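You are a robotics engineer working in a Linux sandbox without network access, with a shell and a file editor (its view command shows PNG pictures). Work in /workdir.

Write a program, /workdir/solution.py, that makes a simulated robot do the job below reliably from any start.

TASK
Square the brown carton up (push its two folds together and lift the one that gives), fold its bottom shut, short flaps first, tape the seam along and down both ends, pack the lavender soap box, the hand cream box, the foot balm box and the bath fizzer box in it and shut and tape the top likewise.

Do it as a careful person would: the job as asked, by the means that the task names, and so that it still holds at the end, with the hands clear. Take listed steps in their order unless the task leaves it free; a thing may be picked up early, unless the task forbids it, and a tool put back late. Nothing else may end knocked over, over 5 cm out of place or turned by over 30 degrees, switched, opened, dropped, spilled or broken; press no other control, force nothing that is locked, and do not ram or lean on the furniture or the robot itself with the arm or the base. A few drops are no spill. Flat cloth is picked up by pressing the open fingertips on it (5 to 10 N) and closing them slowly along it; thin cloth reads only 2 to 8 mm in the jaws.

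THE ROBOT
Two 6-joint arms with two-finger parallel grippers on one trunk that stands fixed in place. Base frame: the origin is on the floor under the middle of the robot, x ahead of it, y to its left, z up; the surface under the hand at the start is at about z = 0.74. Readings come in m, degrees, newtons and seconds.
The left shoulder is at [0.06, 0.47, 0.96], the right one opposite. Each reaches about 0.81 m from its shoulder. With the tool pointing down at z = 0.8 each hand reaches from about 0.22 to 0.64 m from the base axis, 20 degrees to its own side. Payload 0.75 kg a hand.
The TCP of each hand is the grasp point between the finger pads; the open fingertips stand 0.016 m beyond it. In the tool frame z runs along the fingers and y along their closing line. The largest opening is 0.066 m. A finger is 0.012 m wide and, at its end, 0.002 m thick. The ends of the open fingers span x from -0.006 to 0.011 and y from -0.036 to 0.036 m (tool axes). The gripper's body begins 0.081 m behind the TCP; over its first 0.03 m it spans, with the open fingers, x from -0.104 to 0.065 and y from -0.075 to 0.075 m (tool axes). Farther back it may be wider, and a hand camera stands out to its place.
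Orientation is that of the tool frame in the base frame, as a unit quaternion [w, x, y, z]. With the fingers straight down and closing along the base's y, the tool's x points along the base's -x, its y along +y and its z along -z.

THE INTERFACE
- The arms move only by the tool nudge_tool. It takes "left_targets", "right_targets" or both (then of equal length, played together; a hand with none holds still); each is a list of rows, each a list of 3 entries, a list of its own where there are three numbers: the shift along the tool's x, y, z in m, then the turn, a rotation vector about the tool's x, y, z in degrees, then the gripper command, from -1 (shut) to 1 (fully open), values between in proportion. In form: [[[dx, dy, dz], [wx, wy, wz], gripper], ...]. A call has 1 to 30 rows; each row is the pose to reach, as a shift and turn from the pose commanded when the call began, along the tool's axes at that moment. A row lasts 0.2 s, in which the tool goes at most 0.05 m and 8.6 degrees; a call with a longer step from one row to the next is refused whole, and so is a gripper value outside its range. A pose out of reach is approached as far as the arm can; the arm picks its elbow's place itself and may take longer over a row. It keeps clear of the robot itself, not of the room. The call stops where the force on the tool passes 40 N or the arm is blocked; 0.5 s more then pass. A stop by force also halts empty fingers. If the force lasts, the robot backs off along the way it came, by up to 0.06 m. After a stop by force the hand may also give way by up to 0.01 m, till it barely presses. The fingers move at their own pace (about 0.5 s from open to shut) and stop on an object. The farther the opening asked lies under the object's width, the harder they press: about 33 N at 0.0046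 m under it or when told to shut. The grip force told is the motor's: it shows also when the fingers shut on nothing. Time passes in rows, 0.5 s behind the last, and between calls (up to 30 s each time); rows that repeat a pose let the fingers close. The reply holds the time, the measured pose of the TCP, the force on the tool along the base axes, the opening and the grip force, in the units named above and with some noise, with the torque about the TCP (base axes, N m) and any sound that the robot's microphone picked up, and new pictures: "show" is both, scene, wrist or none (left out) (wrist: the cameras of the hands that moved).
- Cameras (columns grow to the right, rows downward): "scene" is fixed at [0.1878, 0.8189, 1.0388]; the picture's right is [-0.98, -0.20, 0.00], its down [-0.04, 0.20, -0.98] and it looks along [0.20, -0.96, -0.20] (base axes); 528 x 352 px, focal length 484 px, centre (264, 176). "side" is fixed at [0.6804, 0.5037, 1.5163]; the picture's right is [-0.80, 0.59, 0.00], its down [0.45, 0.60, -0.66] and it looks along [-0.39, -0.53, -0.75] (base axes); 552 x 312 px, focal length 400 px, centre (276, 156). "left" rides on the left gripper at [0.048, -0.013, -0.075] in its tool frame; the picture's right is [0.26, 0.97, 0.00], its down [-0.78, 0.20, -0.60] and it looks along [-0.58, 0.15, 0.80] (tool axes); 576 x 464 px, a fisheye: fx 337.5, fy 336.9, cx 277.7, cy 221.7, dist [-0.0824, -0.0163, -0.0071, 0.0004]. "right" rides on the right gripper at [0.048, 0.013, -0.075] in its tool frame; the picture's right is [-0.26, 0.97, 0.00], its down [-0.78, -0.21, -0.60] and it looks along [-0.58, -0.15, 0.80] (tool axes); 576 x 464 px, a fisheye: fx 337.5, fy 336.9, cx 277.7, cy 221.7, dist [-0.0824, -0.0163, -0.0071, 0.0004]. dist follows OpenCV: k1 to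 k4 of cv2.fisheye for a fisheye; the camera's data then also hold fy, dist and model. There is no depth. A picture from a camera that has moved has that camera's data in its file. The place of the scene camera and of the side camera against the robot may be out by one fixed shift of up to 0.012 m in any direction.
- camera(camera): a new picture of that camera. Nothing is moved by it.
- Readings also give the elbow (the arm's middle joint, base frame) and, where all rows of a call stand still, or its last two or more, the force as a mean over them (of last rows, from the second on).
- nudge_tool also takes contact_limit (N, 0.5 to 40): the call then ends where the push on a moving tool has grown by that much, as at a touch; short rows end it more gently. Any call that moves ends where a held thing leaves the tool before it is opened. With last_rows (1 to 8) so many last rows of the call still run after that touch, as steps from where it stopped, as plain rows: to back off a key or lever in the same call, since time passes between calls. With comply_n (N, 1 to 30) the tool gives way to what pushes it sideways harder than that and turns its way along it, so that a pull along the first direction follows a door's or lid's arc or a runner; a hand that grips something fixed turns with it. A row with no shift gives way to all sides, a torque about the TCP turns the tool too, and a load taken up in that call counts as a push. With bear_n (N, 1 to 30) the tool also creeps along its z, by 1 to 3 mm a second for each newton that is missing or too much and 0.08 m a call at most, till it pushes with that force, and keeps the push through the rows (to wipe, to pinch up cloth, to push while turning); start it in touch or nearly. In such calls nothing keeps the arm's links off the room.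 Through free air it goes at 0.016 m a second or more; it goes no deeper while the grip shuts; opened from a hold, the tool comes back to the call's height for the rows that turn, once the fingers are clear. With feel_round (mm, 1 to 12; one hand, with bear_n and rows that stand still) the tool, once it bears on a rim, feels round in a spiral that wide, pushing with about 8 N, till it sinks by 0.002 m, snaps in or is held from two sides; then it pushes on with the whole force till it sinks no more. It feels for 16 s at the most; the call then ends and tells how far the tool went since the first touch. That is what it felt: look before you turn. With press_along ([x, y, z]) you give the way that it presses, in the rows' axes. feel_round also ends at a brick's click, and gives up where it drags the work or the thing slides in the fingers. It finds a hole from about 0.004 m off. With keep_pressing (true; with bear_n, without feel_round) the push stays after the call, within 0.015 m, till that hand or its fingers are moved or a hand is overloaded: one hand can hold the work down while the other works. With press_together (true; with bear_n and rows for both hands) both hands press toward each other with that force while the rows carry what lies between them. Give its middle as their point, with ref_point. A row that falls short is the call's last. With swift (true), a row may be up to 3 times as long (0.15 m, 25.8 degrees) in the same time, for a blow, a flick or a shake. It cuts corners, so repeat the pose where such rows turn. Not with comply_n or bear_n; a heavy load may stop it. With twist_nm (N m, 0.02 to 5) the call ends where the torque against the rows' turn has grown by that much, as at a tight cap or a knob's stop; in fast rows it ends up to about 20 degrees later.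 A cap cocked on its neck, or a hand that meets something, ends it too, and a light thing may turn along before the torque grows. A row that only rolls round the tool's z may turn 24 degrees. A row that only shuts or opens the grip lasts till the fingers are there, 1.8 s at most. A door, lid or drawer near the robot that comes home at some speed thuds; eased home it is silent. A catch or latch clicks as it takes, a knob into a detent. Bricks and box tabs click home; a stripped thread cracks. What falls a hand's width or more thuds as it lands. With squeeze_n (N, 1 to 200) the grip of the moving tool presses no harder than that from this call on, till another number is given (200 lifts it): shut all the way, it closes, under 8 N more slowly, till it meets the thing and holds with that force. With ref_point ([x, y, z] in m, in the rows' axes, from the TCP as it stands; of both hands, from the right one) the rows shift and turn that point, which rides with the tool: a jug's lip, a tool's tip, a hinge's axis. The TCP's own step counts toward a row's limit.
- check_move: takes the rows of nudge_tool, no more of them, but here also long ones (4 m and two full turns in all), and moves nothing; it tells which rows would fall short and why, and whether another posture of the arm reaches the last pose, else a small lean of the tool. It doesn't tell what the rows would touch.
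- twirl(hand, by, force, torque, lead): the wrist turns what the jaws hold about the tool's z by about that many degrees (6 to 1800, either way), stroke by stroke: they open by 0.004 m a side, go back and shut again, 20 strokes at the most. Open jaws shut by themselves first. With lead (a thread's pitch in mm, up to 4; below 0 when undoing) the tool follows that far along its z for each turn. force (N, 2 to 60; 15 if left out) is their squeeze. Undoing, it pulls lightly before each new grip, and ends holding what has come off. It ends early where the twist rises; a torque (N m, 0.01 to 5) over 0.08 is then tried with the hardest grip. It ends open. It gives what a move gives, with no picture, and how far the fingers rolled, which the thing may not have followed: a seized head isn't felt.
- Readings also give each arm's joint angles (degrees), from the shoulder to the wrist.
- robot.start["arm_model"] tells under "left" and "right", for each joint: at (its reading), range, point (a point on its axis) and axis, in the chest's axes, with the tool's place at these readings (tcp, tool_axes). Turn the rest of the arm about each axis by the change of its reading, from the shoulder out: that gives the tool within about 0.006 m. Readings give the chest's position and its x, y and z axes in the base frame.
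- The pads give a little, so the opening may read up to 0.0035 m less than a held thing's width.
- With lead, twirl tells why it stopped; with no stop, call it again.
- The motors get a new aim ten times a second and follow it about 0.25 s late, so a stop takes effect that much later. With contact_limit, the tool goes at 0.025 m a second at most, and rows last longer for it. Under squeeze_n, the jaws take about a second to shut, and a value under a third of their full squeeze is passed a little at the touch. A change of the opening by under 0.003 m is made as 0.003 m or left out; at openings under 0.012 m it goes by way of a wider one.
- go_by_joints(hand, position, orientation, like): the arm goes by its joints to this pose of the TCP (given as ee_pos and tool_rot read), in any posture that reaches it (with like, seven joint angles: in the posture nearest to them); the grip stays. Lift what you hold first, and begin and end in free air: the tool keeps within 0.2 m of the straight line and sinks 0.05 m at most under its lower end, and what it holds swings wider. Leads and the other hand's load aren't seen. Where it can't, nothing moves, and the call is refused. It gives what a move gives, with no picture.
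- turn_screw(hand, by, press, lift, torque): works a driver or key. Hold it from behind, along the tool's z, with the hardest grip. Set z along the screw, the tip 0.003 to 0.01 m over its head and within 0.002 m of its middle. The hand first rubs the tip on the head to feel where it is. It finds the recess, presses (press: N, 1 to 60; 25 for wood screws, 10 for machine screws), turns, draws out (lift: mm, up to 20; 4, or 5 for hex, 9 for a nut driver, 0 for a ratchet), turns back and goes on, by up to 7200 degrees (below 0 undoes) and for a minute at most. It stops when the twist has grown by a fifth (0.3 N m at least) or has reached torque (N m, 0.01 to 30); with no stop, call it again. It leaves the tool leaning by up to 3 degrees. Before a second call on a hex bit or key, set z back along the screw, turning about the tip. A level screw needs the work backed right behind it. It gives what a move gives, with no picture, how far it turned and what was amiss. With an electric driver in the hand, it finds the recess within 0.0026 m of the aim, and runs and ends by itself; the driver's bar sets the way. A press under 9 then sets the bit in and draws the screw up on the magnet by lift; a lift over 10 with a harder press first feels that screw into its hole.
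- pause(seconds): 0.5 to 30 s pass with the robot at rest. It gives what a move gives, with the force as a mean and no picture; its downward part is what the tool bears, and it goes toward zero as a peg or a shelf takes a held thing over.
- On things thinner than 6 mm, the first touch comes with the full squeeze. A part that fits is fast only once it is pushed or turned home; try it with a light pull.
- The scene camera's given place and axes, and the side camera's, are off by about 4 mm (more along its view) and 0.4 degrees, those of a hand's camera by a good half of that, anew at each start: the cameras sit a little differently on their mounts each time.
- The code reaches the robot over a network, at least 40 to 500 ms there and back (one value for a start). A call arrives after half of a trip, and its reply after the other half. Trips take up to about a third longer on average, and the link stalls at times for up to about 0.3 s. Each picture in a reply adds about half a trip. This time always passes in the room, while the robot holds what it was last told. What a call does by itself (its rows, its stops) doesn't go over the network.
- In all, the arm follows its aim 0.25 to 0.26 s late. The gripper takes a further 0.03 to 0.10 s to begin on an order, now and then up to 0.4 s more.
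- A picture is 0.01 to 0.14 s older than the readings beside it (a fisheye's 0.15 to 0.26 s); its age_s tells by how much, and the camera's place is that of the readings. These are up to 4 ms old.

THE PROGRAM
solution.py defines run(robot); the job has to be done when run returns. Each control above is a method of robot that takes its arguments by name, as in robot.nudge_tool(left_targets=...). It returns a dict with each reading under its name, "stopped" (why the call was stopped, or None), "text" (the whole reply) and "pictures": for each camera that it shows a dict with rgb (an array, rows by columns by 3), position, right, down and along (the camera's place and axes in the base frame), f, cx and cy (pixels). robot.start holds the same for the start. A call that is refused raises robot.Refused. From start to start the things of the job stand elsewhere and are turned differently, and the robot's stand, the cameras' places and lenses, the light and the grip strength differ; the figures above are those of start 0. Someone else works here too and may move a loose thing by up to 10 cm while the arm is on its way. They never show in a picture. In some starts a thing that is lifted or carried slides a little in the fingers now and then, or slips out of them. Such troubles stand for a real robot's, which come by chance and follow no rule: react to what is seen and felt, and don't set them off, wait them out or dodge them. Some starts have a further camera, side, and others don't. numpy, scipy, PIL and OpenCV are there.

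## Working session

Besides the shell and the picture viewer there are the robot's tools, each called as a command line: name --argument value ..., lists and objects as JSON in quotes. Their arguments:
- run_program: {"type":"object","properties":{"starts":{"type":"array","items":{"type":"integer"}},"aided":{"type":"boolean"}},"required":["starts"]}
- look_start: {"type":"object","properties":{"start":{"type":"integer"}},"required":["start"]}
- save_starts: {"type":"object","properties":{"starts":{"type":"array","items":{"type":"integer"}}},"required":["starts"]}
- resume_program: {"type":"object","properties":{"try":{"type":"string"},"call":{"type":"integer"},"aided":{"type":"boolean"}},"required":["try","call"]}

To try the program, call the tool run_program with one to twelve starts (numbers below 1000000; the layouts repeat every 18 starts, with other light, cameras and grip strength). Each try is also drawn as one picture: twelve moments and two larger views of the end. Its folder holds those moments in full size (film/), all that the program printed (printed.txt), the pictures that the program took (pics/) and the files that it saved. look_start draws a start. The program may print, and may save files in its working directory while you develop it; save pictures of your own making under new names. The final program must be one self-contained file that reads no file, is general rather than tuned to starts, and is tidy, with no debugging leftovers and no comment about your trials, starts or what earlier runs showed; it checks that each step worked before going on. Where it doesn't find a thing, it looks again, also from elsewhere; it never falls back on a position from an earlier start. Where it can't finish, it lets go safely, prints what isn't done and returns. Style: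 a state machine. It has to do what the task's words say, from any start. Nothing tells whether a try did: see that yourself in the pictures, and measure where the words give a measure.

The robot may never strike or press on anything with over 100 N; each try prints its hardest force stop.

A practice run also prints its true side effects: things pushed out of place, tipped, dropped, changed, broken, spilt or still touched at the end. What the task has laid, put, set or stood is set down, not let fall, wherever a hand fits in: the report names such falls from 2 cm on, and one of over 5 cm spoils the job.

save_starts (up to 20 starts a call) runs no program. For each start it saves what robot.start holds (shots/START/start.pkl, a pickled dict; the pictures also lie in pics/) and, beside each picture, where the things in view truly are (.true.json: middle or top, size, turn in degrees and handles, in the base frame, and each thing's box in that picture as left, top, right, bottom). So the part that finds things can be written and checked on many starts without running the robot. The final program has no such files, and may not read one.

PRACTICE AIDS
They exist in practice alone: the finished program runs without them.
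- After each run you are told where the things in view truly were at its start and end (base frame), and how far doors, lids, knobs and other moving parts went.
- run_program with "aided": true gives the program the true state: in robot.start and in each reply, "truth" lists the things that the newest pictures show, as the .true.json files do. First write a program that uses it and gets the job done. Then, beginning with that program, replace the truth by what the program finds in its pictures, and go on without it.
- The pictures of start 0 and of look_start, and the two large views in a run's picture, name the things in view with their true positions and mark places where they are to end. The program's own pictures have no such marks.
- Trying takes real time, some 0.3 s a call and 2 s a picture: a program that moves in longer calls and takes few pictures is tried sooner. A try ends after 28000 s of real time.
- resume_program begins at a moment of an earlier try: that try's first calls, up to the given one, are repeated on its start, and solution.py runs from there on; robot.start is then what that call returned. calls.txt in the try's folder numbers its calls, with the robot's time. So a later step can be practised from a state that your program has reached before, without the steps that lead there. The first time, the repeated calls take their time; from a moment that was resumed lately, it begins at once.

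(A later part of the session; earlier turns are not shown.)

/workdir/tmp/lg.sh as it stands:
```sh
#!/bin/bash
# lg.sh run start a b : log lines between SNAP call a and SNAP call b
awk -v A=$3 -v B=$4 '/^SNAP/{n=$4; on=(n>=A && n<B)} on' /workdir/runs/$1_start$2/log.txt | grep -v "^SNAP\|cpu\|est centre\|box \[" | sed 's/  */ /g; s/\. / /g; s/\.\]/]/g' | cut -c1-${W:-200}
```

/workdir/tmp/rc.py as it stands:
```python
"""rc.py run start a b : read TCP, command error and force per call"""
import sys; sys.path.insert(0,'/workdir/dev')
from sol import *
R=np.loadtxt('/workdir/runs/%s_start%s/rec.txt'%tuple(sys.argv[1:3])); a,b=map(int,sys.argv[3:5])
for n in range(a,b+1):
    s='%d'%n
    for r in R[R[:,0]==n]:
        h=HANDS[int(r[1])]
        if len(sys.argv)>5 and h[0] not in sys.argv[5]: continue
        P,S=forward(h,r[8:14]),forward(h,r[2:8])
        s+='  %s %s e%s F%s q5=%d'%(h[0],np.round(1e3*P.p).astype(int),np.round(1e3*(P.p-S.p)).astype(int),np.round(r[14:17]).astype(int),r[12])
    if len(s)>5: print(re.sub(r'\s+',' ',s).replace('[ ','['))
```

```bash
cd /workdir && sed -n 1,190p src/80_job.py
```

```text
# ----------------------------------------------------------------- the job

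SQUARING_PLACE, CREASING_PLACE = on_table(0.39, -0.05, -90), on_table(0.38, -0.1, 110)
BOTTOM_PLACE, TOP_PLACE = on_table(0.395, -0.08, 167), on_table(0.385, -0.11, 158)
SQUARING, BOTTOM, TOP = "squaring the carton", "shutting and taping the bottom", "shutting and taping the top"
TIDYING = "putting the tray back"
MOST_FAILURES, MOST_VISITS = 3, 12


class Job(Workbench):
    """The state machine. Each state is a method that returns the name of the next one, or raises Trouble."""

    def __init__(self, robot):
        super().__init__(robot)
        self.tray_home = self.gun_home = self.stroke = None
        self.to_do = [SQUARING, BOTTOM, *BOXES, TOP, TIDYING]
        self.visits, self.failures = Counter(), Counter()

    def step(self, state):
        print(state.replace("_", " "))
        self.visits[state] += 1
        try:
            following = getattr(self, state)()
        except Exception as trouble:
            print("  failed:", trouble)
            self.failures[state] += 1
            following = "draw_back"
        return "give_up" if self.failures[state] > MOST_FAILURES or self.visits[following] > MOST_VISITS else following

    def done(self, part):
        self.to_do = [other for other in self.to_do if other != part]

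    def survey(self):
        """Look over the table from high up and find the flat carton and the tray roughly."""
        self.views, self.sightings = [], []
        for y, tilt in ((0.16, -20), (0.16, -38), (0.44, -20)):
            self.move(Pose((0.28, y, 1.08), aim(0, tilt)), Pose((0.28, -y - 0.04, 1.08), aim(0, tilt)), speed=0.2)
            self.views += [self.look(hand) for hand in HANDS]
        (self.flat, flat_score), (self.tray, tray_score) = (max(map(spot, self.views), key=lambda found: found[1])
                                                            for spot in (spot_flat, spot_tray))
        expect(min(flat_score, tray_score) > 0.25, "the flat carton or the tray does not show")
        self.table = Table(self.views, [self.flat @ corners_of(*FLAT_BLOCK), self.tray @ TRAY_SHAPE])
        return "calibrate"

    def calibrate(self):
        """Learn how far the motors' readings are out: the right arm's from the flat carton, the left's from the tray."""
        expect(self.sight("right", "flat", 9) > 4, "the right camera cannot make out the flat carton")
        expect(self.sight("left", "tray", 9) > 4, "the left camera cannot make out the tray")
        self.learn()
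        return "take_stock"

    def take_stock(self):
        """Find the tape gun and the boxes, and map the free part of the table."""
        self.find_gun([view for view in self.views if view.hand == "right"])
        self.table = Table(self.views, [self.flat @ corners_of(*FLAT_BLOCK), self.tray @ TRAY_SHAPE]
                           + [self.gun @ corners_of(*part) for part in GUN_PARTS])
        self.find_boxes([view for view in self.views if view.hand == "left"][-5:], list(BOXES))
        self.tray_home, self.gun_home = self.tray_home or self.tray, self.gun_home or self.gun
        return "clear_tray"

    def packing_place(self):
        """The best place to pack in: well on the table, and as far from the left shoulder as that hand reaches down into it."""
        x = max(0.32, self.table.outline[:, 0, 0].min() + 0.055)
        return on_table(x, SHOULDER["left"][1] - np.sqrt(0.54 ** 2 - (x - SHOULDER["left"][0]) ** 2), 188)

    def picking_ease(self, boxes, rim):
        """How well boxes at these places can be picked up beside the carton with its long flaps spread."""
        blocks, ease = Carton(rim, ON_BOTTOM, (-75, 0, -75, 0)).blocks(), 1
        for name, place in boxes.items():
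            ease = ease and min(ease, max(self.ease(plan, "carton", "tray", *BOXES, besides=blocks)
                                          for plan in picking_plans(place, BOXES[name])))
        return ease

    def clear_tray(self):
        """Slide the tray to the left, out of the carton's way."""
        def room(tray):
            boxes = {name: tray @ self.tray.inv() @ place for name, place in self.boxes.items()}
            value = min(self.clearance(tray @ block_points(*TRAY_BLOCK), "tray", *BOXES) / 0.02, (self.table.depth([tray.p]) - 0.055) / 0.03,
                        (self.table.depth([place.p for place in boxes.values()]) + 0.015) / 0.02)
            return value > 0 and min(value, self.picking_ease(boxes, standing(self.packing_place(), ON_BOTTOM)))

        x, y = self.tray.p[:2]
        goals = [on_table(a, b, self.tray.yaw) for b in np.arange(0.34, y + 0.04, -0.015)
                 for a in sorted(np.arange(0.34, 0.52, 0.02), key=lambda a: abs(a - np.clip(x, 0.38, 0.44)))]
        goal = easiest(goals, room)
        if goal:
            self.forget("tray")
            self.slide_tray(goal)
            self.find_tray_and_boxes()
        return "align_flat"

    def squaring_ease(self, flat):
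        opened = Carton(flat @ lying(0), ON_FLAPS)
        room = min(self.clearance(flat @ block_points(*FLAT_BLOCK), "carton") / 0.015, 
                   self.table.depth(flat @ [(NEAR_FOLD, 0, 0), (FAR_FOLD, 0, 0)]) / 0.01 - 7)
        ease = room > 0 and min(room, self.ease(squaring_plan(flat) + straightening_plan(flat, 40), "carton"))
        plans = pinching_plans(opened, ["right"], [0], swinging_up(opened, CREASING_PLACE @ Pose(R=rot_z(180))), SWING_BEND)
        return ease and min(ease, max((self.ease(plan, "carton") for plan in plans), default=0))

    def align_flat(self):
        """Drag the flat carton to where both hands can work on its folds."""
        places = [moved(SQUARING_PLACE, x, y, yaw) for x in np.arange(-0.09, 0.12, 0.015) for y in np.arange(-0.135, 0.1, 0.015)
                  for yaw in (0, -10, 10, -20, 20)]
        goal = easiest(by_distance(places, SQUARING_PLACE), self.squaring_ease)
        expect(goal, "there is no room to square the carton")
        if self.squaring_ease(self.flat) < 0.5 * self.squaring_ease(goal):
            way = slide_way(self.flat, goal, lambda place: self.clearance(place @ block_points(*FLAT_BLOCK), "carton"))
            expect(way, "there is no way to drag the flat carton")
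            spots = {"left": [(-0.03, 0, FLAT_TOP), (-0.07, -0.04, FLAT_TOP - 0.003)], "right": [(0.17, 0, FLAT_TOP)]}
            axes = {hand: [aim(SIDE[hand] * heading, tilt, roll)
                           for tilt, heading, roll in product((25, 12, 35), (70, 40, 90), (180, 90, -90))] for hand in HANDS}
            self.forget("flat")
            if self.slide([self.flat] + way, {hand: product(spots[hand], axes[hand]) for hand in HANDS}, 9, "carton"):
                self.flat = goal
            else:
                way = [Pose(place.p + (place.R - self.flat.R) @ FLAT_MIDDLE, self.flat.R) for place in [self.flat] + way[:9]]
                expect(self.slide(way, {"right": product([FLAT_MIDDLE], axes["right"])}, 11, "carton"), "the flat carton is out of reach")
                self.flat = way[-1]
        return "sight_flat"

    def sight_flat(self):
        """Let both cameras see the flat carton, which also ties the two arms' errors together."""
        self.park("left")
        found = [self.sight(hand, "flat", 3) for hand in HANDS[::-1]]
        expect(found[0], "the flat carton does not show")
        self.learn()
        return "open_flat" if found[1] and self.squaring_ease(self.flat) > 0 else "align_flat"

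    def open_flat(self):
        """Push the two folds together and lift the far one, which gives."""
        flat, force = self.flat, 6 + 4 * self.visits["open_flat"]
        self.take_up(squaring_plan(flat), (SHUT, OPEN))
        self.move(backstop(flat, -0.109, 0.02), poke(flat, 0.248, 0.02), speed=0.06)
        self.settle(*HANDS)
        self.move(backstop(flat, -0.109, 0.0025, 0, 4), poke(flat, 0.248, 0.007, 0, 7), speed=0.025)
        touches = backstop(flat, -0.09, 0.0025, 10, 4), poke(flat, 0.248, 0.007, 3, 7)
        self.move(*touches, speed=0.02)
        near, far = ((flat.inv() @ (self.arms[hand].pose @ touch.point))[0] for hand, touch in zip(HANDS, touches))
        expect(abs(far - near - 0.337) < 0.012, "the fingers are not on both folds")
        self.move(backstop(flat, near, 0.0025, max(0.7 * force, 10), 5), poke(flat, far - 0.001, 0.025, force, 1), speed=0.03, hold=1)
        self.move(backstop(flat, near, 0.0025, force / 2, 4), [lift_fold(flat, near, a, force) for a in (25, 45, 65, 90)], speed=0.04)
        self.move(backstop(flat, near, 0.0025, 0, 3), [lift_fold(flat, near, a, 2) for a in (75, 60, 45, 33)], speed=0.06)
        self.move(backstop(flat, near - 0.04, 0.05), lift_fold(flat, near, 33, 0).shifted(flat.R @ (0.03, 0, 0.05)), speed=0.08)
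        self.carton = half_open(flat @ Pose((near - NEAR_FOLD, 0, 0)))
        self.find_carton(skew=12)
        return "straighten"

    def straighten(self):
        """Bend the walls well past square, so that they spring back to it."""
        flat, first = self.carton.rim @ lying(self.carton.skew).inv(), min(88 - self.carton.skew, 80)
        self.take_up(straightening_plan(flat, first), (SHUT, OPEN))
        self.move(backstop(flat, -0.112, 0.004), straddle(flat, NEAR_FOLD, first, back=0.024), speed=0.05)
        self.move(backstop(flat, NEAR_FOLD, 0.0025, 2, 4), speed=0.025)
        stages = [(angle, 7, 3) for angle in np.linspace(first + 6, 85, 4)] + [(94, 8, 5)]
        self.move(backstop(flat, NEAR_FOLD, 0.0025, 5, 4), [straddle(flat, NEAR_FOLD, *stage) for stage in stages], speed=0.06)
        flat = flat.shifted(0, 0, self.right.miss(straddle(flat, NEAR_FOLD, 94))[2])
        self.move(right=straddle(flat, NEAR_FOLD, 94, 7, 18), speed=0.03)
        self.move([backstop(flat, x, z) for x, z in ((-0.12, 0.02), (-0.16, 0.09), (-0.2, 0.16))], speed=0.12)
        angle = 94
        for stages in (((100, 5, 18), (112, 3, 16)),) + (((124, 1, 12), (136, 1, 12)),) * 3:
            flat = flat.shifted(self.right.miss(straddle(flat, NEAR_FOLD, angle)) * (1, 1, 0))
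            self.move(right=[straddle(flat, NEAR_FOLD, max(a, angle), *forces) for a, *forces in stages], speed=0.05)
            height = (flat.inv() @ (self.right.pose @ UPPER_FINGER))[2] - 2 * BOARD
            angle = max(180 - np.degrees(np.arcsin(min(1, height / WIDTH))), 104)
            if angle > 132:
                break
        self.wait(4)
        flat = flat.shifted(self.right.miss(straddle(flat, NEAR_FOLD, angle)) * (1, 1, 0))
        self.move(right=[straddle(flat, NEAR_FOLD, a, 0, 2) for a in (125, 112, 100, 88)] + [straddle(flat, NEAR_FOLD, 86, up=0.06)], speed=0.05)
        self.carton = Carton(on_table(*flat.p[:2], flat.yaw) @ lying(0), ON_FLAPS)
        self.find_carton(10, [self.carton.skewed(skew) for skew in (25, 50)])
        expect(abs(self.carton.skew) < 9, "the carton is not square yet")
        return "stand_up"

    def stand_up(self):
        """Swing the lying carton up by a flap, bottom upward."""
        carton = self.carton
        self.done(SQUARING)
        for yaw, y, x in product((-70, -90), (-0.1, -0.14, -0.06, -0.19), (0.38, 0.35, 0.42)):
            rims = swinging_up(carton, on_table(x, y, yaw))
            if (self.carton_room(rims[-1]) > 0.5 and all(self.clearance(carton.at(rim).points(), "carton") > 0.01 for rim in rims[2:])
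                    and self.pinch(["right"], [0], rims, SWING_BEND)):
                self.find_carton()
                return "fold_short_flaps"
        raise Trouble("the lying carton is out of reach")

    def closing_ease(self, carton):
        """For the bottom: long flaps, tape and turning over. For the top, where it cannot be moved in between: all flaps and tape."""
```

```bash
cd /workdir && cat src/60_carton.py src/61_touches.py
```

```text
# ------------------------------------------------------ the squared carton
# Its frame, the rim, lies in the middle of the opening that is worked on: z points out of it, x along the length.
# Flaps 0 and 2 are the long ones, at +y and -y; 1 and 3 the short ones, at -x and +x. Their angles grow inward.

BODY, FLOOR = vec(0.1035, 0.0735, 0.101), -0.0955
ON_FLAPS, ON_BOTTOM = 0.1715, 0.1045  # from the rim to the carton's other end


class Carton:
    def __init__(self, rim, depth, angles=(0, 0, 0, 0), skew=0.0):
        self.rim, self.depth, self.angles, self.skew = rim, depth, np.array(angles, float), skew

    def at(self, rim):
        return Carton(rim, self.depth, self.angles)

    def facing(self, yaw):
        """The same carton, its frame turned half round if that is nearer to a yaw."""
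        if abs(wrap(self.rim.yaw - yaw)) <= 90:
            return self
        return Carton(self.rim @ Pose(R=rot_z(180)), self.depth, np.roll(self.angles, 2))

    def stands(self):
        return self.rim.R[2, 2] > 0.5

    def skewed(self, skew):
        """The lying carton with its walls at another angle."""
        return Carton(self.rim @ lying(self.skew).inv() @ lying(skew), self.depth, skew=skew)

    def turnings(self):
        """How the carton with its taped bottom up may stand once it has been turned over, or part of the way."""
        return [Carton(standing(self.rim, ON_BOTTOM), ON_BOTTOM)] + [Carton(flipped(self, a, 0), ON_FLAPS, [90] * 4) for a in (90, 0)]

    def mishaps(self, taped):
        """The other ways in which the carton may stand after a step that was left unfinished."""
        if taped and self.depth == ON_FLAPS:
            return self.at(flipped(self, 0 if self.stands() else -90, 0)).turnings()
        if not self.stands():
            return [self.skewed(skew) for skew in (0, 28, 57)] + [Carton(standing(self.rim, ON_FLAPS), ON_FLAPS)]
        return [Carton(self.rim, self.depth, (long, short) * 2) for long, short in ((-70, 0), (0, 0), (-60, 80), (0, 80), (45, 90), (90, 90))]

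    def hinge(self, k):
        """A flap's frame in the rim's: x along its hinge, z toward its edge, y out of its outer face."""
        return Pose(R=rot_z(90 * k)) @ Pose((0, LENGTH / 2, -BOARD) if k % 2 else (0, WIDTH / 2, 0), rot_x(self.angles[k]))

    def pieces(self):
        """The long walls, the end walls and the flaps, each as a frame in the rim's and two corners."""
        return ([(Pose(), (-LENGTH / 2, -BODY[1], -self.depth), (LENGTH / 2, BODY[1], 0)),
                 (Pose(), (-BODY[0], -WIDTH / 2, BOARD - self.depth), (BODY[0], WIDTH / 2, -BOARD))]
                + [(self.hinge(k), (-half, 0, 0), (half, BOARD, FLAP)) for k, half in enumerate((0.097, 0.067) * 2)])

    def parts(self):
        c, s = cos_sin(self.skew)
        sheared = self.rim @ Pose((0, (c - 1) * BODY[1], 0), np.array([[1, s, 0], [0, c, 0], [0, 0, 1]]))
        return [sheared @ (frame @ corners_of(low, high)) for frame, low, high in self.pieces()]

    def points(self):
        return self.rim @ np.vstack([frame @ block_points(low, high, 0.04) for frame, low, high in self.pieces()])

    def blocks(self):
        return [Block(self.rim @ frame, low, high) for frame, low, high in self.pieces()]

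    def fit(self, views, skew=3.0):
        """The carton near this one that best fits the views, the share of its outline that does, and that outline's length."""
        def varied(x):
            return Carton(moved(self.rim, *x[:3]), self.depth, np.minimum(self.angles + x[4:], (91, 170) * 2), self.skew + x[3])

        spread = vec(0.015, 0.015, 6, skew, 10, 10, 10, 10)
        x, share, count = fit_outline(views, is_card, lambda x: varied(x).parts(), spread)
        return varied(x), share - 0.08 * np.maximum(np.abs(x / spread)[3:] - 2, 0).sum(), count

    def search(self, views, skew=3.0):
        """Like fit, for a carton that may stand anywhere near by: tried where it would show all over as card."""
        middle = self.rim @ vec(0, 0, -self.depth / 2)
        points = 0.95 * (self.points() - middle)
        shifts = np.array(list(product(np.arange(-0.156, 0.16, 0.012), np.arange(-0.156, 0.16, 0.012), [0])))
        images = [cv2.blur(view.evidence(is_card), (7, 7)) for view in views]
        places = []
        for turn in range(-90, 90, 10):
            grid = middle + shifts[:, None] + points @ rot_z(turn).T
            scores = sum(view.sample(image, grid) for view, image in zip(views, images)).mean(1)
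            places.append((scores.max(), Pose(middle + shifts[scores.argmax()], rot_z(turn)) @ Pose(-middle) @ self.rim))
        places.sort(key=lambda place: -place[0])
        fits = [Carton(rim, self.depth, self.angles, self.skew).fit(views, skew) for rim in [self.rim] + [rim for _, rim in places[:3]]]
        return max(fits, key=lambda fit: fit[1])

    def pinch(self, k, lean, roll, bend):
        """The tool pose, in the rim's frame, that holds a flap by its edge and bends it a little."""
        return self.hinge(k) @ Pose(R=rot_x(bend)) @ Pose((0, BOARD / 2, FLAP - 0.011), aim(0, lean, roll))


def lying(skew):
    """The bottom's rim in the frame of the flat carton, when that has been opened to within so much of square."""
    return Pose((BODY[1] * cos_sin(skew)[1], -BODY[2] / 2, BODY[1]), rot_x(90))


def half_open(flat):
    """The carton as it springs back after its walls have been lifted upright once."""
    return Carton(flat @ lying(57), ON_FLAPS, skew=57)


def standing(place, depth):
    """The rim of a carton that stands at a place on the table."""
    return Pose((*place.p[:2], TABLE + depth), rot_z(place.yaw))


def tumbled(carton, axle, R, lift):
    """The rim of a carton that is turned about a point of its own, which stays over its place, just off the table."""
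    rim = placed(axle, R, carton.rim @ axle)
    return rim.shifted(0, 0, TABLE + lift - np.vstack(carton.at(rim).parts())[:, 2].min())


# ------------------------------------------------------------ the touches
# Each function gives the touch of one hand in one piece of work, for some stage of that work. A plan is a list of
# (hand, points of the hand, poses): the poses that the work takes a hand through, for finding a place to do it in.

BACK_CORNER, FRONT_CORNER = vec(-0.002, 0, 0.016), vec(0.010, 0, 0.016)
SIDE = {"left": -1, "right": 1}


def both(touch, frame, *stages):
    return [[touch(frame, hand, *stage) for stage in stages] for hand in HANDS]


def plan_for(openings, paths):
    return [(hand, hand_points(opening), path) for hand, opening, path in zip(HANDS, openings, paths)]


def foremost(R, direction):
    """The corner of a fingertip that meets a surface first."""
    return max((BACK_CORNER, FRONT_CORNER), key=lambda corner: (R @ corner) @ direction)


def dragging(way, point, R):
    """A shut hand comes down on a point of a thing and takes it along a way."""
    spots = [place @ point for place in way]
    return ([Touch(Pose(), FINGERTIP, R, spots[0] + (0, 0, height)) for height in (0.065, 0.008, 0)]
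            + [Touch(Pose(), FINGERTIP, R, b, 4 * unit(b - a + 1e-9)) for a, b in zip(spots, spots[1:])])


# Squaring, in the flat carton's frame. `near` is where the left hand has found the near fold.

def backstop(flat, x, z, push=0, press=0):
    """The left fingertips behind the near fold."""
    return Touch(flat, (0.004, -0.002, 0.016), aim(0, 41, -90), (x, 0, z), (push, 0, -press))


def poke(flat, x, z, push=0, press=0):
    """The right fingertips against the far fold."""
    return Touch(flat, BACK_CORNER, aim(180, 36), (x, 0, z), (-push, 0, -press))


def far_fold(near, angle):
    """The far fold's x and z when the end walls stand at an angle."""
    return vec(near + LENGTH, BOARD) + WIDTH * np.array(cos_sin(angle))


def lift_fold(flat, near, angle, force):
    at = far_fold(near, angle)
    return poke(flat, *at, *force * unit(at - (near, BOARD)))


UPPER_FINGER = vec(0.004, 0.034, 0.016)


def straddle(flat, near, angle, push=0, press=0, back=0.0, up=0.0):
    """The right hand astride the far fold, one finger on top of the carton."""
    x, z = far_fold(near, angle) + (back - np.interp(angle, (68, 90), (0.071, 0.058)), BOARD + up)
    return Touch(flat, UPPER_FINGER, aim(180, 22, 90), (x, 0, z), (-push, 0, -press))


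def squaring_plan(flat):
    left = [backstop(flat, x, z) for x, z in ((-0.109, 0.04), (-0.112, 0.003), (-0.085, 0.003), (-0.16, 0.09))]
    right = [poke(flat, 0.248, 0.04), poke(flat, 0.25, 0.007)] + [lift_fold(flat, -0.09, a, 0) for a in (30, 60, 90, 35)]
    return plan_for((SHUT, OPEN), (left, right))


def straightening_plan(flat, first):
    left = [backstop(flat, x, z) for x, z in ((-0.125, 0.03), (NEAR_FOLD, 0.003), (-0.16, 0.09))]
    right = [straddle(flat, NEAR_FOLD, first, back=0.025, up=0.05)] + [straddle(flat, NEAR_FOLD, a) for a in (first, 94, 115, 136)]
    return plan_for((SHUT, OPEN), (left, right))


SWING_BEND = -15


def swinging_up(carton, goal):
    """The rims through which the lying carton swings up to stand at a place, bottom upward."""
    axle = vec(0, 0, -BODY[2] / 2)
    shift, turn = (goal.p - carton.rim @ axle) * (1, 1, 0), wrap(goal.yaw - carton.rim.yaw)
    rims = [tumbled(carton, axle, rot_z(t * turn) @ carton.rim.R @ rot_x(-90 * t), 0.015).shifted(t * shift)
            for t in np.linspace(0, 1, 8)[1:]]
    return [carton.rim] + rims + [rims[-1].shifted(0, 0, -0.017)]


def pinching_plans(carton, hands, flaps, rims, bend=0):
    """The ways to take the carton by a flap and lead it through some rims. The flap may be bent at first."""
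    back, blocks = Pose((0, 0, -0.036)), carton.blocks()
    for lean, k, roll, hand in product((15, -15, 0, -30, 30, -42, 42), flaps, (180, 0), hands):
        path = [rim @ carton.pinch(k, lean, roll, part) for rim, part in zip(rims, np.linspace(bend, 0, len(rims)))]
        if all(block.distance(path[0] @ HAND_BODY) > 0.01 for block in blocks):
            yield [(hand, hand_points(OPEN), [path[0] @ back] + path + [path[-1] @ back])]


# The flaps, in the rim's frame, which has its x toward the robot and so its y toward the robot's right.

def crease(carton, hand, angle, radius, opening, off=0.0, force=0):
    """One finger pushes a short flap in; the other stays outside the wall, so that shutting them creases it."""
    end, (c, s) = -SIDE[hand], cos_sin(angle)
    lean, aside = (18, 0.02) if max(carton.angles[::2]) < -45 else (10, -0.018)
    R, normal = aim(90 + 90 * end, np.interp(angle, (0, 90), (10, 5)), 90) @ rot_y(-lean), vec(end * c, 0, s)
    at = vec(end * (LENGTH / 2 - radius * s), aside * np.sign(R[1, 0]), radius * c - BOARD) + (0.0045 + off) * normal
    return Touch(carton.rim, (0, -end * np.sign(R[0, 1]) * opening / 2, 0.016), R, at, -force * normal)


def creasing_plan(carton):
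    return plan_for((0.054, 0.054), both(crease, carton, (0, 0.08, 0.054, 0.012), (0, 0.055, 0.054), (90, 0.04, 0.054),
                                         (150, 0.035, 0.02)))


def fold(rim, hand, angle, radius, off=0.0, force=0):
    """The fingertips push a long flap over from its outer side."""
    side, (c, s) = SIDE[hand], cos_sin(angle)
    R, normal = aim(90 if side < 0 else -55, np.interp(angle, (-80, -20), (60, 42))), vec(0, side * c, s)
    if side > 0:
        radius = min(radius, np.interp(angle, (45, 90), (0.1, 0.035)))
    at = vec(0.062 if side < 0 else 0.035, side * (WIDTH / 2 - radius * s), radius * c) + (BOARD + off) * normal
    return Touch(rim, foremost(R, -normal), R, at, -force * normal)


def hold_seam(rim, twist, tip, force):
    """The open left hand turns about one fingertip till the other stands on the second long flap."""
    R, finger = rot_z(twist) @ rot_y(-tip) @ aim(90, 42), vec(0, 0.034, 0)
    point = FRONT_CORNER + finger * (tip > 0)
    return Touch(rim, point, R, vec(0.028, -0.027, BOARD) + R @ (point - FRONT_CORNER - finger), (0, 0, -force))


def hold_down(rim, height, force=0):
    """The left hand on the carton's edge, beside the way of the tape gun."""
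    return Touch(rim, FRONT_CORNER, aim(90, 48), (0, -0.06, BOARD + height), (0, 0, -force))


def folding_plan(rim, first):
    left, right = both(fold, rim, (first, 0.1, 0.015), (first, 0.055, 0.015), (max(first, 0), 0.055), (90, 0.043))
    held = hold_seam(rim, 42, 0, 0)
    left += [hold_seam(rim, 21, 0, 0), held, held.shifted(0, 0, 0.07), held.toward(hold_down(rim, 0.06), 0.5), hold_down(rim, 0)]
    return plan_for((OPEN, SHUT), (left, right))


def spread(rim, hand, angle, radius=0.05, off=0.0, force=0):
    """The fingertips push a long flap outward from its inner side."""
    side, (c, s) = SIDE[hand], cos_sin(angle)
    normal = vec(0, side * c, -s)
    corner = BACK_CORNER + (0.012 * np.clip((angle - 90) / 30, 0, 1), 0, 0)
    at = vec(0, side * (WIDTH / 2 + radius * s), radius * c) - (0.001 + off) * normal
    return Touch(rim, corner, aim(-90 * side, 15, 180), at, force * normal)


def spreading_plan(rim):
    return plan_for((OPEN, OPEN), both(spread, rim, (0, 0.105, 0.012), (0,), (90,), (150,)))


FLIP_AXLE = vec(0, 0, -0.0425)


def flipped(carton, angle, lift):
    return tumbled(carton, FLIP_AXLE, carton.rim.R @ rot_y(-angle), lift)


def flip(carton, hand, angle, lift, gap=0.0, force=0):
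    """The carton is squeezed between the hands; it turns on the left fingertip as the right hand rolls.

    The right fingertips grip only while they stand nearly square to the wall, so that hand tilts no sooner than the table demands."""
    side, rim = SIDE[hand], flipped(carton, angle, lift)
    if hand == "left":
        rim, R = placed(FLIP_AXLE, carton.rim.R, rim @ FLIP_AXLE), aim(90, 60)
    else:
        tilt = np.interp((rim @ FLIP_AXLE)[2] - TABLE, (0.046, 0.054, 0.066, 0.1), (26, 18, 14, 6))
        R = np.array([[0.0, -1, 0], [0, 0, -1], [1, 0, 0]]) @ rot_z(30) @ rot_y(tilt)
    return Touch(rim, BACK_CORNER, R, FLIP_AXLE + (0, side * (BODY[1] + gap), 0), (0, -side * force, 0))


def flipping_plan(carton, first=0):
    return plan_for((SHUT, OPEN), both(flip, carton, (first, 0, 0.03), *[(a, 0.02) for a in range(first, 181, 45)], (180, 0, 0.04)))


def carrying_plan(carton, rims):
    """Squeezed as for turning over, the carton is led through some rims."""
    stages = ([(rims[0], 0, 0.03, 0), (rims[0], 0, 0, 0), (rims[0], 0, 0, 8)] + [(rim, 0.004, 0, 8) for rim in rims]
              + [(rims[-1], 0, 0, 8), (rims[-1], 0, 0.04, 0)])
    return plan_for((SHUT, OPEN), [[flip(carton.at(rim), hand, 0, *stage) for rim, *stage in stages] for hand in HANDS])
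```

```bash
cd /workdir && bash tmp/lg.sh 098 28 195 240 | cut -c1-260 | head -90; python3 tmp/rc.py 098 28 205 236 l | cut -c1-200
```

```text
>> open flat
 fit#224 [ 0.327 -0.124 0.814] yaw -86.8 skew 58.2 [-5 2 5 -5] share 0.59 n 388 moved [-4 6]
 box#227 [ 0.377 -0.124 0.776] yaw -85.6 up [-0.374 -0.925 0.059] rms 23.5 bbf=0 btf=0 bw=149 fbf=0 ftf=1 lbf=0 ltf=0 lw=30 rtf=0 rw=30
>> straighten
 ! 233 stopped in row 3 (left hand): the force on the tool passed its limit at 43 N (the readings are from after the stop); the commanded pose is now the measured one
 TROUBLE the hands were stopped: stopped in row 3 (left hand): the force on the tool passed its limit at 43 N (the readings are from after the stop); the commanded pose is now the measured one ['step'
#233 t=496.6 l e[ 0.7 -0.3 -1.8] 0.3° F[ 1 -1.8 0.1] w0.0 r e[-1.9 -1.1 -3.6] 0.4° F[-2.4 -1.1 0.5] w65.8
>> failed: the hands were stopped: stopped in row 3 (left hand): the force on the tool passed its limit at 43 N (the readings are from after the stop); the commanded pose is now the measured one
 box#236 [ 0.377 -0.129 0.772] yaw -86.8 up [-0.298 -0.955 -0.003] rms 23.9 bbf=0 btf=0 bw=153 fbf=0 ftf=1 lbf=0 ltf=0 lw=26 rbf=0 rtf=0 rw=26
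>> draw back
 box#244 [ 0.377 -0.129 0.772] yaw -86.8 up [-0.299 -0.954 -0.002] rms 23.9 bbf=0 btf=0 bw=153 fbf=0 ftf=1 lbf=0 ltf=0 lw=26 rbf=0 rtf=0 rw=26
205 l [360 61 780] e[67 -362 -281] F[-3 4 2] q5=30
206 l [361 61 780] e[-2 4 -6] F[-1 2 2] q5=30
207 l [360 60 760] e[-4 4 -25] F[-2 3 3] q5=30
208 l [361 58 762] e[-2 3 -4] F[-1 -1 -3] q5=30
209 l [363 56 769] e[-4 6 -14] F[1 0 -3] q5=30
210 l [363 55 770] e[-5 7 -19] F[3 -2 -4] q5=30
211 l [361 56 768] e[-5 6 -15] F[2 0 0] q5=30
212 l [359 59 750] e[-4 5 -25] F[-6 9 16] q5=29
213 l [364 39 749] e[4 -18 4] F[-6 17 16] q5=29
214 l [361 36 749] e[14 15 -4] F[-1 9 11] q5=29
215 l [362 38 749] e[16 13 0] F[0 6 9] q5=29
216 l [362 38 749] e[9 3 4] F[2 -3 12] q5=29
217 l [358 81 790] e[-2 37 48] F[3 -3 -5] q5=32
218 l [357 82 791] e[-5 3 -15] F[3 -4 -4] q5=32
219 l [360 6 951] e[-2 -74 145] F[0 0 2] q5=69
220 l [360 5 950] e[-2 2 -5] F[0 0 2] q5=69
222 l [360 6 950] e[-2 2 -6] F[0 -1 2] q5=69
223 l [360 6 949] e[-2 2 -6] F[0 1 2] q5=69
228 l [359 6 948] e[-2 2 -7] F[0 -1 2] q5=69
229 l [359 6 948] e[-2 2 -8] F[-2 1 1] q5=69
230 l [356 76 771] e[-5 72 -185] F[-1 0 2] q5=30
231 l [356 76 769] e[-1 4 -4] F[0 2 1] q5=30
232 l [358 62 750] e[1 -11 -24] F[-8 10 14] q5=30
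```

```bash
cd /workdir && cat src/20_motion.py
```

```text
# ------------------------------------------------------------------ motion

ROW_TIME, ROW_SHIFT, ROW_TURN, LONGEST_ROW = 0.2, 0.04, 6.5, vec(0.049, 8.4)
FELL_SHORT = "a row fell short"
OPEN, SHUT = 0.066, 0.0
FINGERTIP = vec(0.004, 0, 0.016)
NO_LOAD = np.zeros((0, 3))
JOINT_STIFFNESS = vec(1.25, 4.0, 3.5, 0.7, 1.5, 0.5)  # N m a degree
STRETCHED_ELBOW = 14


class Arm:
    """One arm. Poses are true ones; `errors` tells how the motors' readings differ from them."""

    def __init__(self, hand, reply):
        self.hand = hand
        self.errors = np.zeros(15)
        self.reply = reply
        self.sent, self.unsure = self.read_pose(), False
        self.opening = OPEN
        self.holds, self.load, self.source = None, NO_LOAD, None
        self.trim = np.zeros(6)
        self.drift = np.zeros(6)
        self.gains = np.ones(3)
        self.lens = View(reply["pictures"][hand], self)
        self.q = self.joints()

    def read_pose(self):
        w, x, y, z = self.reply[self.hand + "_tool_rot"]
        return Pose(self.reply[self.hand + "_ee_pos"], Rotation.from_quat([x, y, z, w]).as_matrix())

    def read_joints(self):
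        told = np.delete(self.reply[self.hand + "_joint angles"], 2) * JOINT_SIGN[self.hand]
        q = inverse(self.hand, self.read_pose(), told)
        return q if q is not None and np.abs(q - told).max() < 1 else told

    def joints(self):
        return self.read_joints() + self.errors[:6]

    def place(self, q):
        return forward(self.hand, q).shifted(self.errors[6:9])

    def solve(self, pose, near=None):
        return inverse(self.hand, pose.shifted(-self.errors[6:9]), near)

    @property
    def pose(self):
        """Where the tool is."""
        return self.place(self.joints())

    @property
    def target(self):
        """Where the tool was last asked to be."""
        return self.place(self.q)

    @property
    def width(self):
        return self.reply[self.hand + "_width"]

    @property
    def force(self):
        return np.array(self.reply[self.hand + "_ft_force"])

    def has_grip(self):
        """Whether there is still something between the fingers."""
        return self.width > 0.012

    def miss(self, touch):
        """From where a touch should be to where that point of the tool is."""
        return self.pose @ touch.point - touch.at

    def slopes(self, q, point):
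        """How a point of the tool moves with each joint, in m a radian."""
        return np.array([self.place(q + e) @ point - self.place(q) @ point for e in 0.01 * np.eye(6)]) / np.radians(0.01)

    def give(self, q, force, point):
        """How far the soft joints have to be overdriven to push with this force at a point of the tool."""
        return self.slopes(q, point) @ force / JOINT_STIFFNESS

    def stiffness(self, point):
        """The force it takes to displace a point of the tool, in N a metre."""
        slopes = self.slopes(self.q, point)
        return np.linalg.inv(slopes.T @ (np.radians(1 / JOINT_STIFFNESS)[:, None] * slopes))

    def lack(self, force):
        """How much harder to press down for this force. Near its shoulder, more of the arm's reading is friction."""
        reach = np.linalg.norm((self.target.p - SHOULDER[self.hand])[:2])
        return np.clip((force + np.interp(reach, (0.3, 0.6), (6, 0)) - self.force[2]) / 1.35, -12, 6)

    def pushing(self, pose):
        """The pose to ask for so that the tool pushes as a touch demands."""
        q = self.solve(pose, self.q) if isinstance(pose, Touch) else None
        return pose if q is None else self.place(q + self.give(q, pose.force, pose.point))

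    def lag(self, q):
        """How far the joints are expected to rest from their command, by weight and friction."""
        shoulder, elbow = gravity_load(self.hand, q)
        sag = vec(0, 0.14 * shoulder - 0.5, 0.1 * elbow - 0.3, 0.1, 0.1, 0)
        friction = vec(0.08, 0.2 + 0.08 * abs(shoulder), 0.28, 0.25, 0.2, 0.2)
        return sag - friction * self.drift

    def turn(self, change):
        """Note which way the joints go. A trim outlasts neither a reversal nor a long way."""
        drift = np.clip(self.drift + change / 0.3, -1, 1)
        self.trim, self.drift = self.trim * np.exp(-0.7 * np.abs(drift - self.drift) - np.abs(change).max() / 30), drift

    def command(self, q):
        """The pose to send so that the joints come to q. It steps over a straight wrist, on which a row would stall."""
        self.turn(q - self.q)
        self.q = q
        sent = q - self.errors[:6] - self.lag(q) + self.trim
        sent[4] = np.copysign(max(abs(sent[4]), 1.5), sent[4])
        return forward(self.hand, sent)

    def astray(self):
        """Whether the tool is farther from its command than soft joints can explain."""
        distance, angle = self.read_pose().gap(self.sent)
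        return distance > 0.07 or angle > 14

    def halted(self, sent):
        """Take over the pose at which a call was stopped. A stop also lets an idle arm go slack."""
        self.sent, self.unsure = sent, True
        q = inverse(self.hand, self.sent, self.read_joints())
        q = (self.read_joints() if q is None else q) + self.errors[:6] - self.trim
        self.q = q + self.lag(q)


class Rig:
    """The two arms and their cameras."""

    def __init__(self, robot):
        self.robot = robot
        self.arms = {hand: Arm(hand, robot.start) for hand in HANDS}
        self.left, self.right = self.arms["left"], self.arms["right"]
        self.heard = ""

    def call(self, name, **arguments):
        reply = getattr(self.robot, name)(**arguments)
        for arm in self.arms.values():
            if arm.hand + "_ee_pos" in reply:
                arm.reply = reply
        self.heard += " ".join(re.findall(r"heard:( .*)", reply["text"]))
        return reply

    def wait(self, seconds=0.5):
        self.call("pause", seconds=seconds)

    def look(self, hand):
        """A picture from a hand's camera, taken when the hand has come to rest."""
        self.wait()
        return View(self.call("camera", camera=hand)["pictures"][hand], self.arms[hand])

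    def play(self, tracks, **options):
        """Run rows of (joints, opening) for one or both hands. Returns why it stopped, or None."""
        arms = [self.arms[hand] for hand in tracks]
        poses, openings = [[arm.sent for arm in arms]], [None]
        for row in zip(*tracks.values()):
            last, new = poses[-1], [arm.command(q) for arm, (q, _) in zip(arms, row)]
            count = int(np.max([np.array(a.gap(b)) / LONGEST_ROW for a, b in zip(last, new)])) + 1
            poses += [[a.toward(b, (i + 1) / count) for a, b in zip(last, new)] for i in range(count)]
            openings += [[opening for _, opening in row]] * count
        first, leeway = 0, 0.02
        while first < len(poses) - 1:
            paths, rows = list(zip(*poses[first:first + 29])), {}
            for arm, path, widths in zip(arms, paths, zip(*openings[first + 1:first + 29])):
                steps = [path[0].inv() @ pose for pose in path[1:]]
                rows[arm.hand + "_targets"] = [[s.p.tolist(), to_rotvec(s.R).tolist(), float(np.clip(2 * w / OPEN - 1, -1, 1))]
                                               for s, w in zip(steps, widths)]
                arm.opening = widths[-1]
            reply = self.call("nudge_tool", **rows, **options)
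            stopped, short = reply["stopped"], re.search(r"\(row (\d+):.*? short by ([\d.]+) m and ([\d.]+)", reply["text"])
            count = int(short.group(1)) if short else len(paths[0]) - 1
            first += count
            leeway -= max(float(short.group(2)), 0.004 * float(short.group(3)), 0.004) if short else 0
            for arm, path in zip(arms, paths):
                arm.sent = self.stopped_at(arm, path, reply["text"]) if stopped else path[count]
                if arm.astray():
                    arm.sent, leeway = arm.read_pose(), -1
                arm.unsure |= bool(short)
            if stopped or leeway < 0:
                for arm in self.arms.values() if stopped else arms:
                    arm.halted(arm.sent if arm in arms else arm.read_pose())
                return stopped or FELL_SHORT
        return None

    @staticmethod
    def stopped_at(arm, poses, text):
        """The commanded pose after a stop: the measured one, or the point on the rows' line nearest to it."""
        here = arm.read_pose()
        row = re.search(r"in row (\d+)", text)
        if "on the row's line" not in text or not row:
            return here
        poses, nearest = poses[:int(row.group(1)) + 1], []
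        for a, b in zip(poses, poses[1:]):
            step = b.p - a.p
            nearest.append(a.toward(b, np.clip((here.p - a.p) @ step / (step @ step + 1e-12), 0, 1)))
        return min(nearest, key=lambda pose: np.linalg.norm(pose.p - here.p))

    def anchor(self, hand):
        """In free air: if the commanded pose is in doubt, as after a stop, command the present one outright."""
        arm = self.arms[hand]
        if not arm.unsure and np.all(np.array(arm.pose.gap(arm.target)) < (0.028, 3.5)):
            return
        q = arm.joints()
        if q[2] < STRETCHED_ELBOW:
            q += (0, -12, 20, 0, -8, 0)
        pose, like = arm.command(q), np.insert((q - arm.errors[:6]) * JOINT_SIGN[hand], 2, 0)
        with suppress(self.robot.Refused):
            self.call("go_by_joints", hand=hand, position=pose.p.tolist(), like=like.tolist(),
                      orientation=np.roll(Rotation.from_matrix(pose.R).as_quat(), 1).tolist())
            arm.sent, arm.unsure = pose, False

    def move(self, *paths, **options):
        """Like lead, where nothing should stop the hands."""
        stopped = self.lead(*paths, **options)
        expect(not stopped, f"the hands were stopped: {stopped}")

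    def lead(self, left=None, right=None, speed=0.12, turn=30.0, hold=0, opening=None, **options):
        """Straight lines through poses (one, or a list) for one or both hands, in step. Returns why they stopped, or None."""
        paths = {hand: list(map(self.arms[hand].pushing, path if isinstance(path, list) else [path]))
                 for hand, path in zip(HANDS, (left, right)) if path is not None}
        tracks = {hand: [] for hand in paths}
        last = {hand: self.arms[hand].target for hand in paths}
        for k in range(max(map(len, paths.values()))):
            goal = {hand: path[min(k, len(path) - 1)] for hand, path in paths.items()}
            distance, angle = np.max([last[hand].gap(goal[hand]) for hand in paths], axis=0)
            count = max(1, int(np.ceil(max(distance / min(speed * ROW_TIME, ROW_SHIFT * 0.8),
                                           angle / min(turn * ROW_TIME, ROW_TURN)) - 1e-3)))
            for hand, track in tracks.items():
                arm = self.arms[hand]
                for i in range(count):
                    q = arm.solve(last[hand].toward(goal[hand], (i + 1) / count), track[-1][0] if track else arm.q)
                    if joint_margin(q - arm.errors[:6] if q is not None else None) < 0:
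                        raise Trouble(f"the {hand} hand cannot reach {np.round(goal[hand].p, 3)}")
                    track.append((q, arm.opening if opening is None else opening))
            last = goal
        return self.play({hand: track + track[-1:] * hold for hand, track in tracks.items()}, **options)

    def swing(self, hand, postures):
        """Go by the joints through these postures."""
        arm, track = self.arms[hand], []
        for last, q in zip([arm.q] + postures, postures):
            fine = [arm.place(between) for between in np.linspace(last, q, 9)]
            distance, angle = 8 * np.max([a.gap(b) for a, b in zip(fine, fine[1:])], axis=0)
            straight = np.abs(np.linspace(last[4], q[4], 50) - arm.errors[4]).min() < 4
            rows = max(distance / (ROW_SHIFT * 0.8), angle / ROW_TURN, np.abs(q - last).max() / 8, 1) * (1.5 if straight else 1)
            track += list(np.linspace(last, q, 1 + int(np.ceil(rows)))[1:])
        return self.play({hand: [(q, arm.opening) for q in track]})

    def grip(self, hand, opening, hold=4, **options):
        return self.play({hand: [(self.arms[hand].q, opening)] * hold}, **options)

    def settle(self, *hands, within=0.002):
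        """In free air: trim the command till the tool rests where it was asked to."""
        for _ in range(4):
            off = [self.arms[hand] for hand in hands]
            off = [arm for arm in off if np.any(np.array(arm.pose.gap(arm.target)) > (within, 1.0))]
            if not off:
                return
            for arm in off:
                change, trim = arm.q - arm.joints(), arm.trim
                arm.turn(change * (np.abs(change) > 0.1))
                arm.trim = np.clip(trim + 0.8 * change, -2.5, 2.5)
            self.play({arm.hand: [(arm.q, arm.opening)] * 2 for arm in off})
```

```bash
cd /workdir && ls runs/098_start28 | head -30; ls runs/098_start28/pics | tr '\n' ' ' | cut -c1-2500; sed -n 230,236p runs/098_start28/calls.txt | cut -c1-400; python3 tmp/rc.py 098 28 280 290 l; cat tmp/rc.py
```

```text
calls.txt
f_224_left.png
f_224_right.png
f_276_left.png
f_276_right.png
f_329_left.png
f_329_right.png
f_381_left.png
f_381_right.png
film
film.png
fit_224.pkl
fit_276.pkl
fit_329.pkl
fit_381.pkl
log.txt
pics
printed.txt
rec.txt
solution.py
v_088_calibrate.png
v_090_take_stock.png
v_100_clear_tray.png
v_106_draw_back.png
v_131_look_again.png
v_153_clear_tray.png
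v_169_align_flat.png
v_202_sight_flat.png
v_225_open_flat.png
v_234_straighten.png
000_left.json 000_left.png 000_right.json 000_right.png 000_scene.json 000_scene.png 000_side.json 000_side.png 003_left.json 003_left.png 005_right.json 005_right.png 009_left.json 009_left.png 011_right.json 011_right.png 015_left.json 015_left.png 017_right.json 017_right.png 024_right.json 024_right.png 030_right.json 030_right.png 035_right.json 035_right.png 039_right.json 039_right.png 043_right.json 043_right.png 047_right.json 047_right.png 050_right.json 050_right.png 056_right.json 056_right.png 060_right.json 060_right.png 068_left.json 068_left.png 073_left.json 073_left.png 077_left.json 077_left.png 081_left.json 081_left.png 086_left.json 086_left.png 090_left.json 090_left.png 093_left.json 093_left.png 097_left.json 097_left.png 102_left.json 102_left.png 105_left.json 105_left.png 109_left.json 109_left.png 111_scene.json 111_scene.png 113_scene.json 113_scene.png 124_scene.json 124_scene.png 130_scene.json 130_scene.png 139_right.json 139_right.png 143_right.json 143_right.png 151_left.json 151_left.png 154_left.json 154_left.png 157_left.json 157_left.png 158_scene.json 158_scene.png 175_left.json 175_left.png 178_left.json 178_left.png 181_left.json 181_left.png 182_scene.json 182_scene.png 199_scene.json 199_scene.png 206_right.json 206_right.png 211_right.json 211_right.png 217_right.json 217_right.png 223_left.json 223_left.png 228_left.json 228_left.png 233_left.json 233_left.png 236_scene.json 236_scene.png 256_left.json 256_left.png 259_right.json 259_right.png 260_scene.json 260_scene.png 261_side.json 261_side.png 262_scene.json 262_scene.png 269_scene.json 269_scene.png 270_side.json 270_side.png 271_scene.json 271_scene.png 277_scene.json 277_scene.png 278_side.json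 278_side.png 279_scene.json 279_scene.png 287_right.json 287_right.png 290_right.json 290_right.png 293_right.json 293_right.png 298_right.json 298_right.png 301_right.json 301_right.png 304_right.json 304_right.png 309_left.json 309_left.png 313_right.json 313_right.png 314_scene.json 314_scene.png 315_side.json 315_side.png 316_scene.json 316_scene.png 323_scene.json 323_scene.png 324_side.json 324_side.png 325_scene.json 325_scene.png 331_scene.json 331_scene.png 332_side.json 332_side.png 333_scene.json 333_scene.png 341_right.json 341_right.png 345_right.json 345_right.png 348_right.json 348_right.png 352_right.json 352_right.png 355_right.json 355_right.png 359_right.json 359_right.png 364_left.json 364_left.png 367_right.json 367_right.png 368_scene.json 3
230 487.0 s nudge_tool
231 493.4 s nudge_tool
232 495.0 s nudge_tool
233 496.6 s nudge_tool
234 496.7 s camera
235 497.0 s camera
236 497.2 s camera
280 l [307 51 1015] e[-2 3 -8] F[-1 2 2] q5=63
281 l [307 51 1014] e[-2 3 -8] F[0 2 1] q5=63
282 l [358 73 772] e[49 25 -251] F[1 0 2] q5=31
283 l [358 74 770] e[-2 1 -3] F[0 0 2] q5=31
284 l [359 63 750] e[0 -10 -24] F[-9 12 16] q5=30
289 l [364 55 752] e[0 0 0] F[1 0 1] q5=30
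290 l [365 69 765] e[1 14 13] F[3 -4 -4] q5=30
"""rc.py run start a b : read TCP, command error and force per call"""
import sys; sys.path.insert(0,'/workdir/dev')
from sol import *
R=np.loadtxt('/workdir/runs/%s_start%s/rec.txt'%tuple(sys.argv[1:3])); a,b=map(int,sys.argv[3:5])
for n in range(a,b+1):
    s='%d'%n
    for r in R[R[:,0]==n]:
        h=HANDS[int(r[1])]
        if len(sys.argv)>5 and h[0] not in sys.argv[5]: continue
        P,S=forward(h,r[8:14]),forward(h,r[2:8])
        s+='  %s %s e%s F%s q5=%d'%(h[0],np.round(1e3*P.p).astype(int),np.round(1e3*(P.p-S.p)).astype(int),np.round(r[14:17]).astype(int),r[12])
    if len(s)>5: print(re.sub(r'\s+',' ',s).replace('[ ','['))
```

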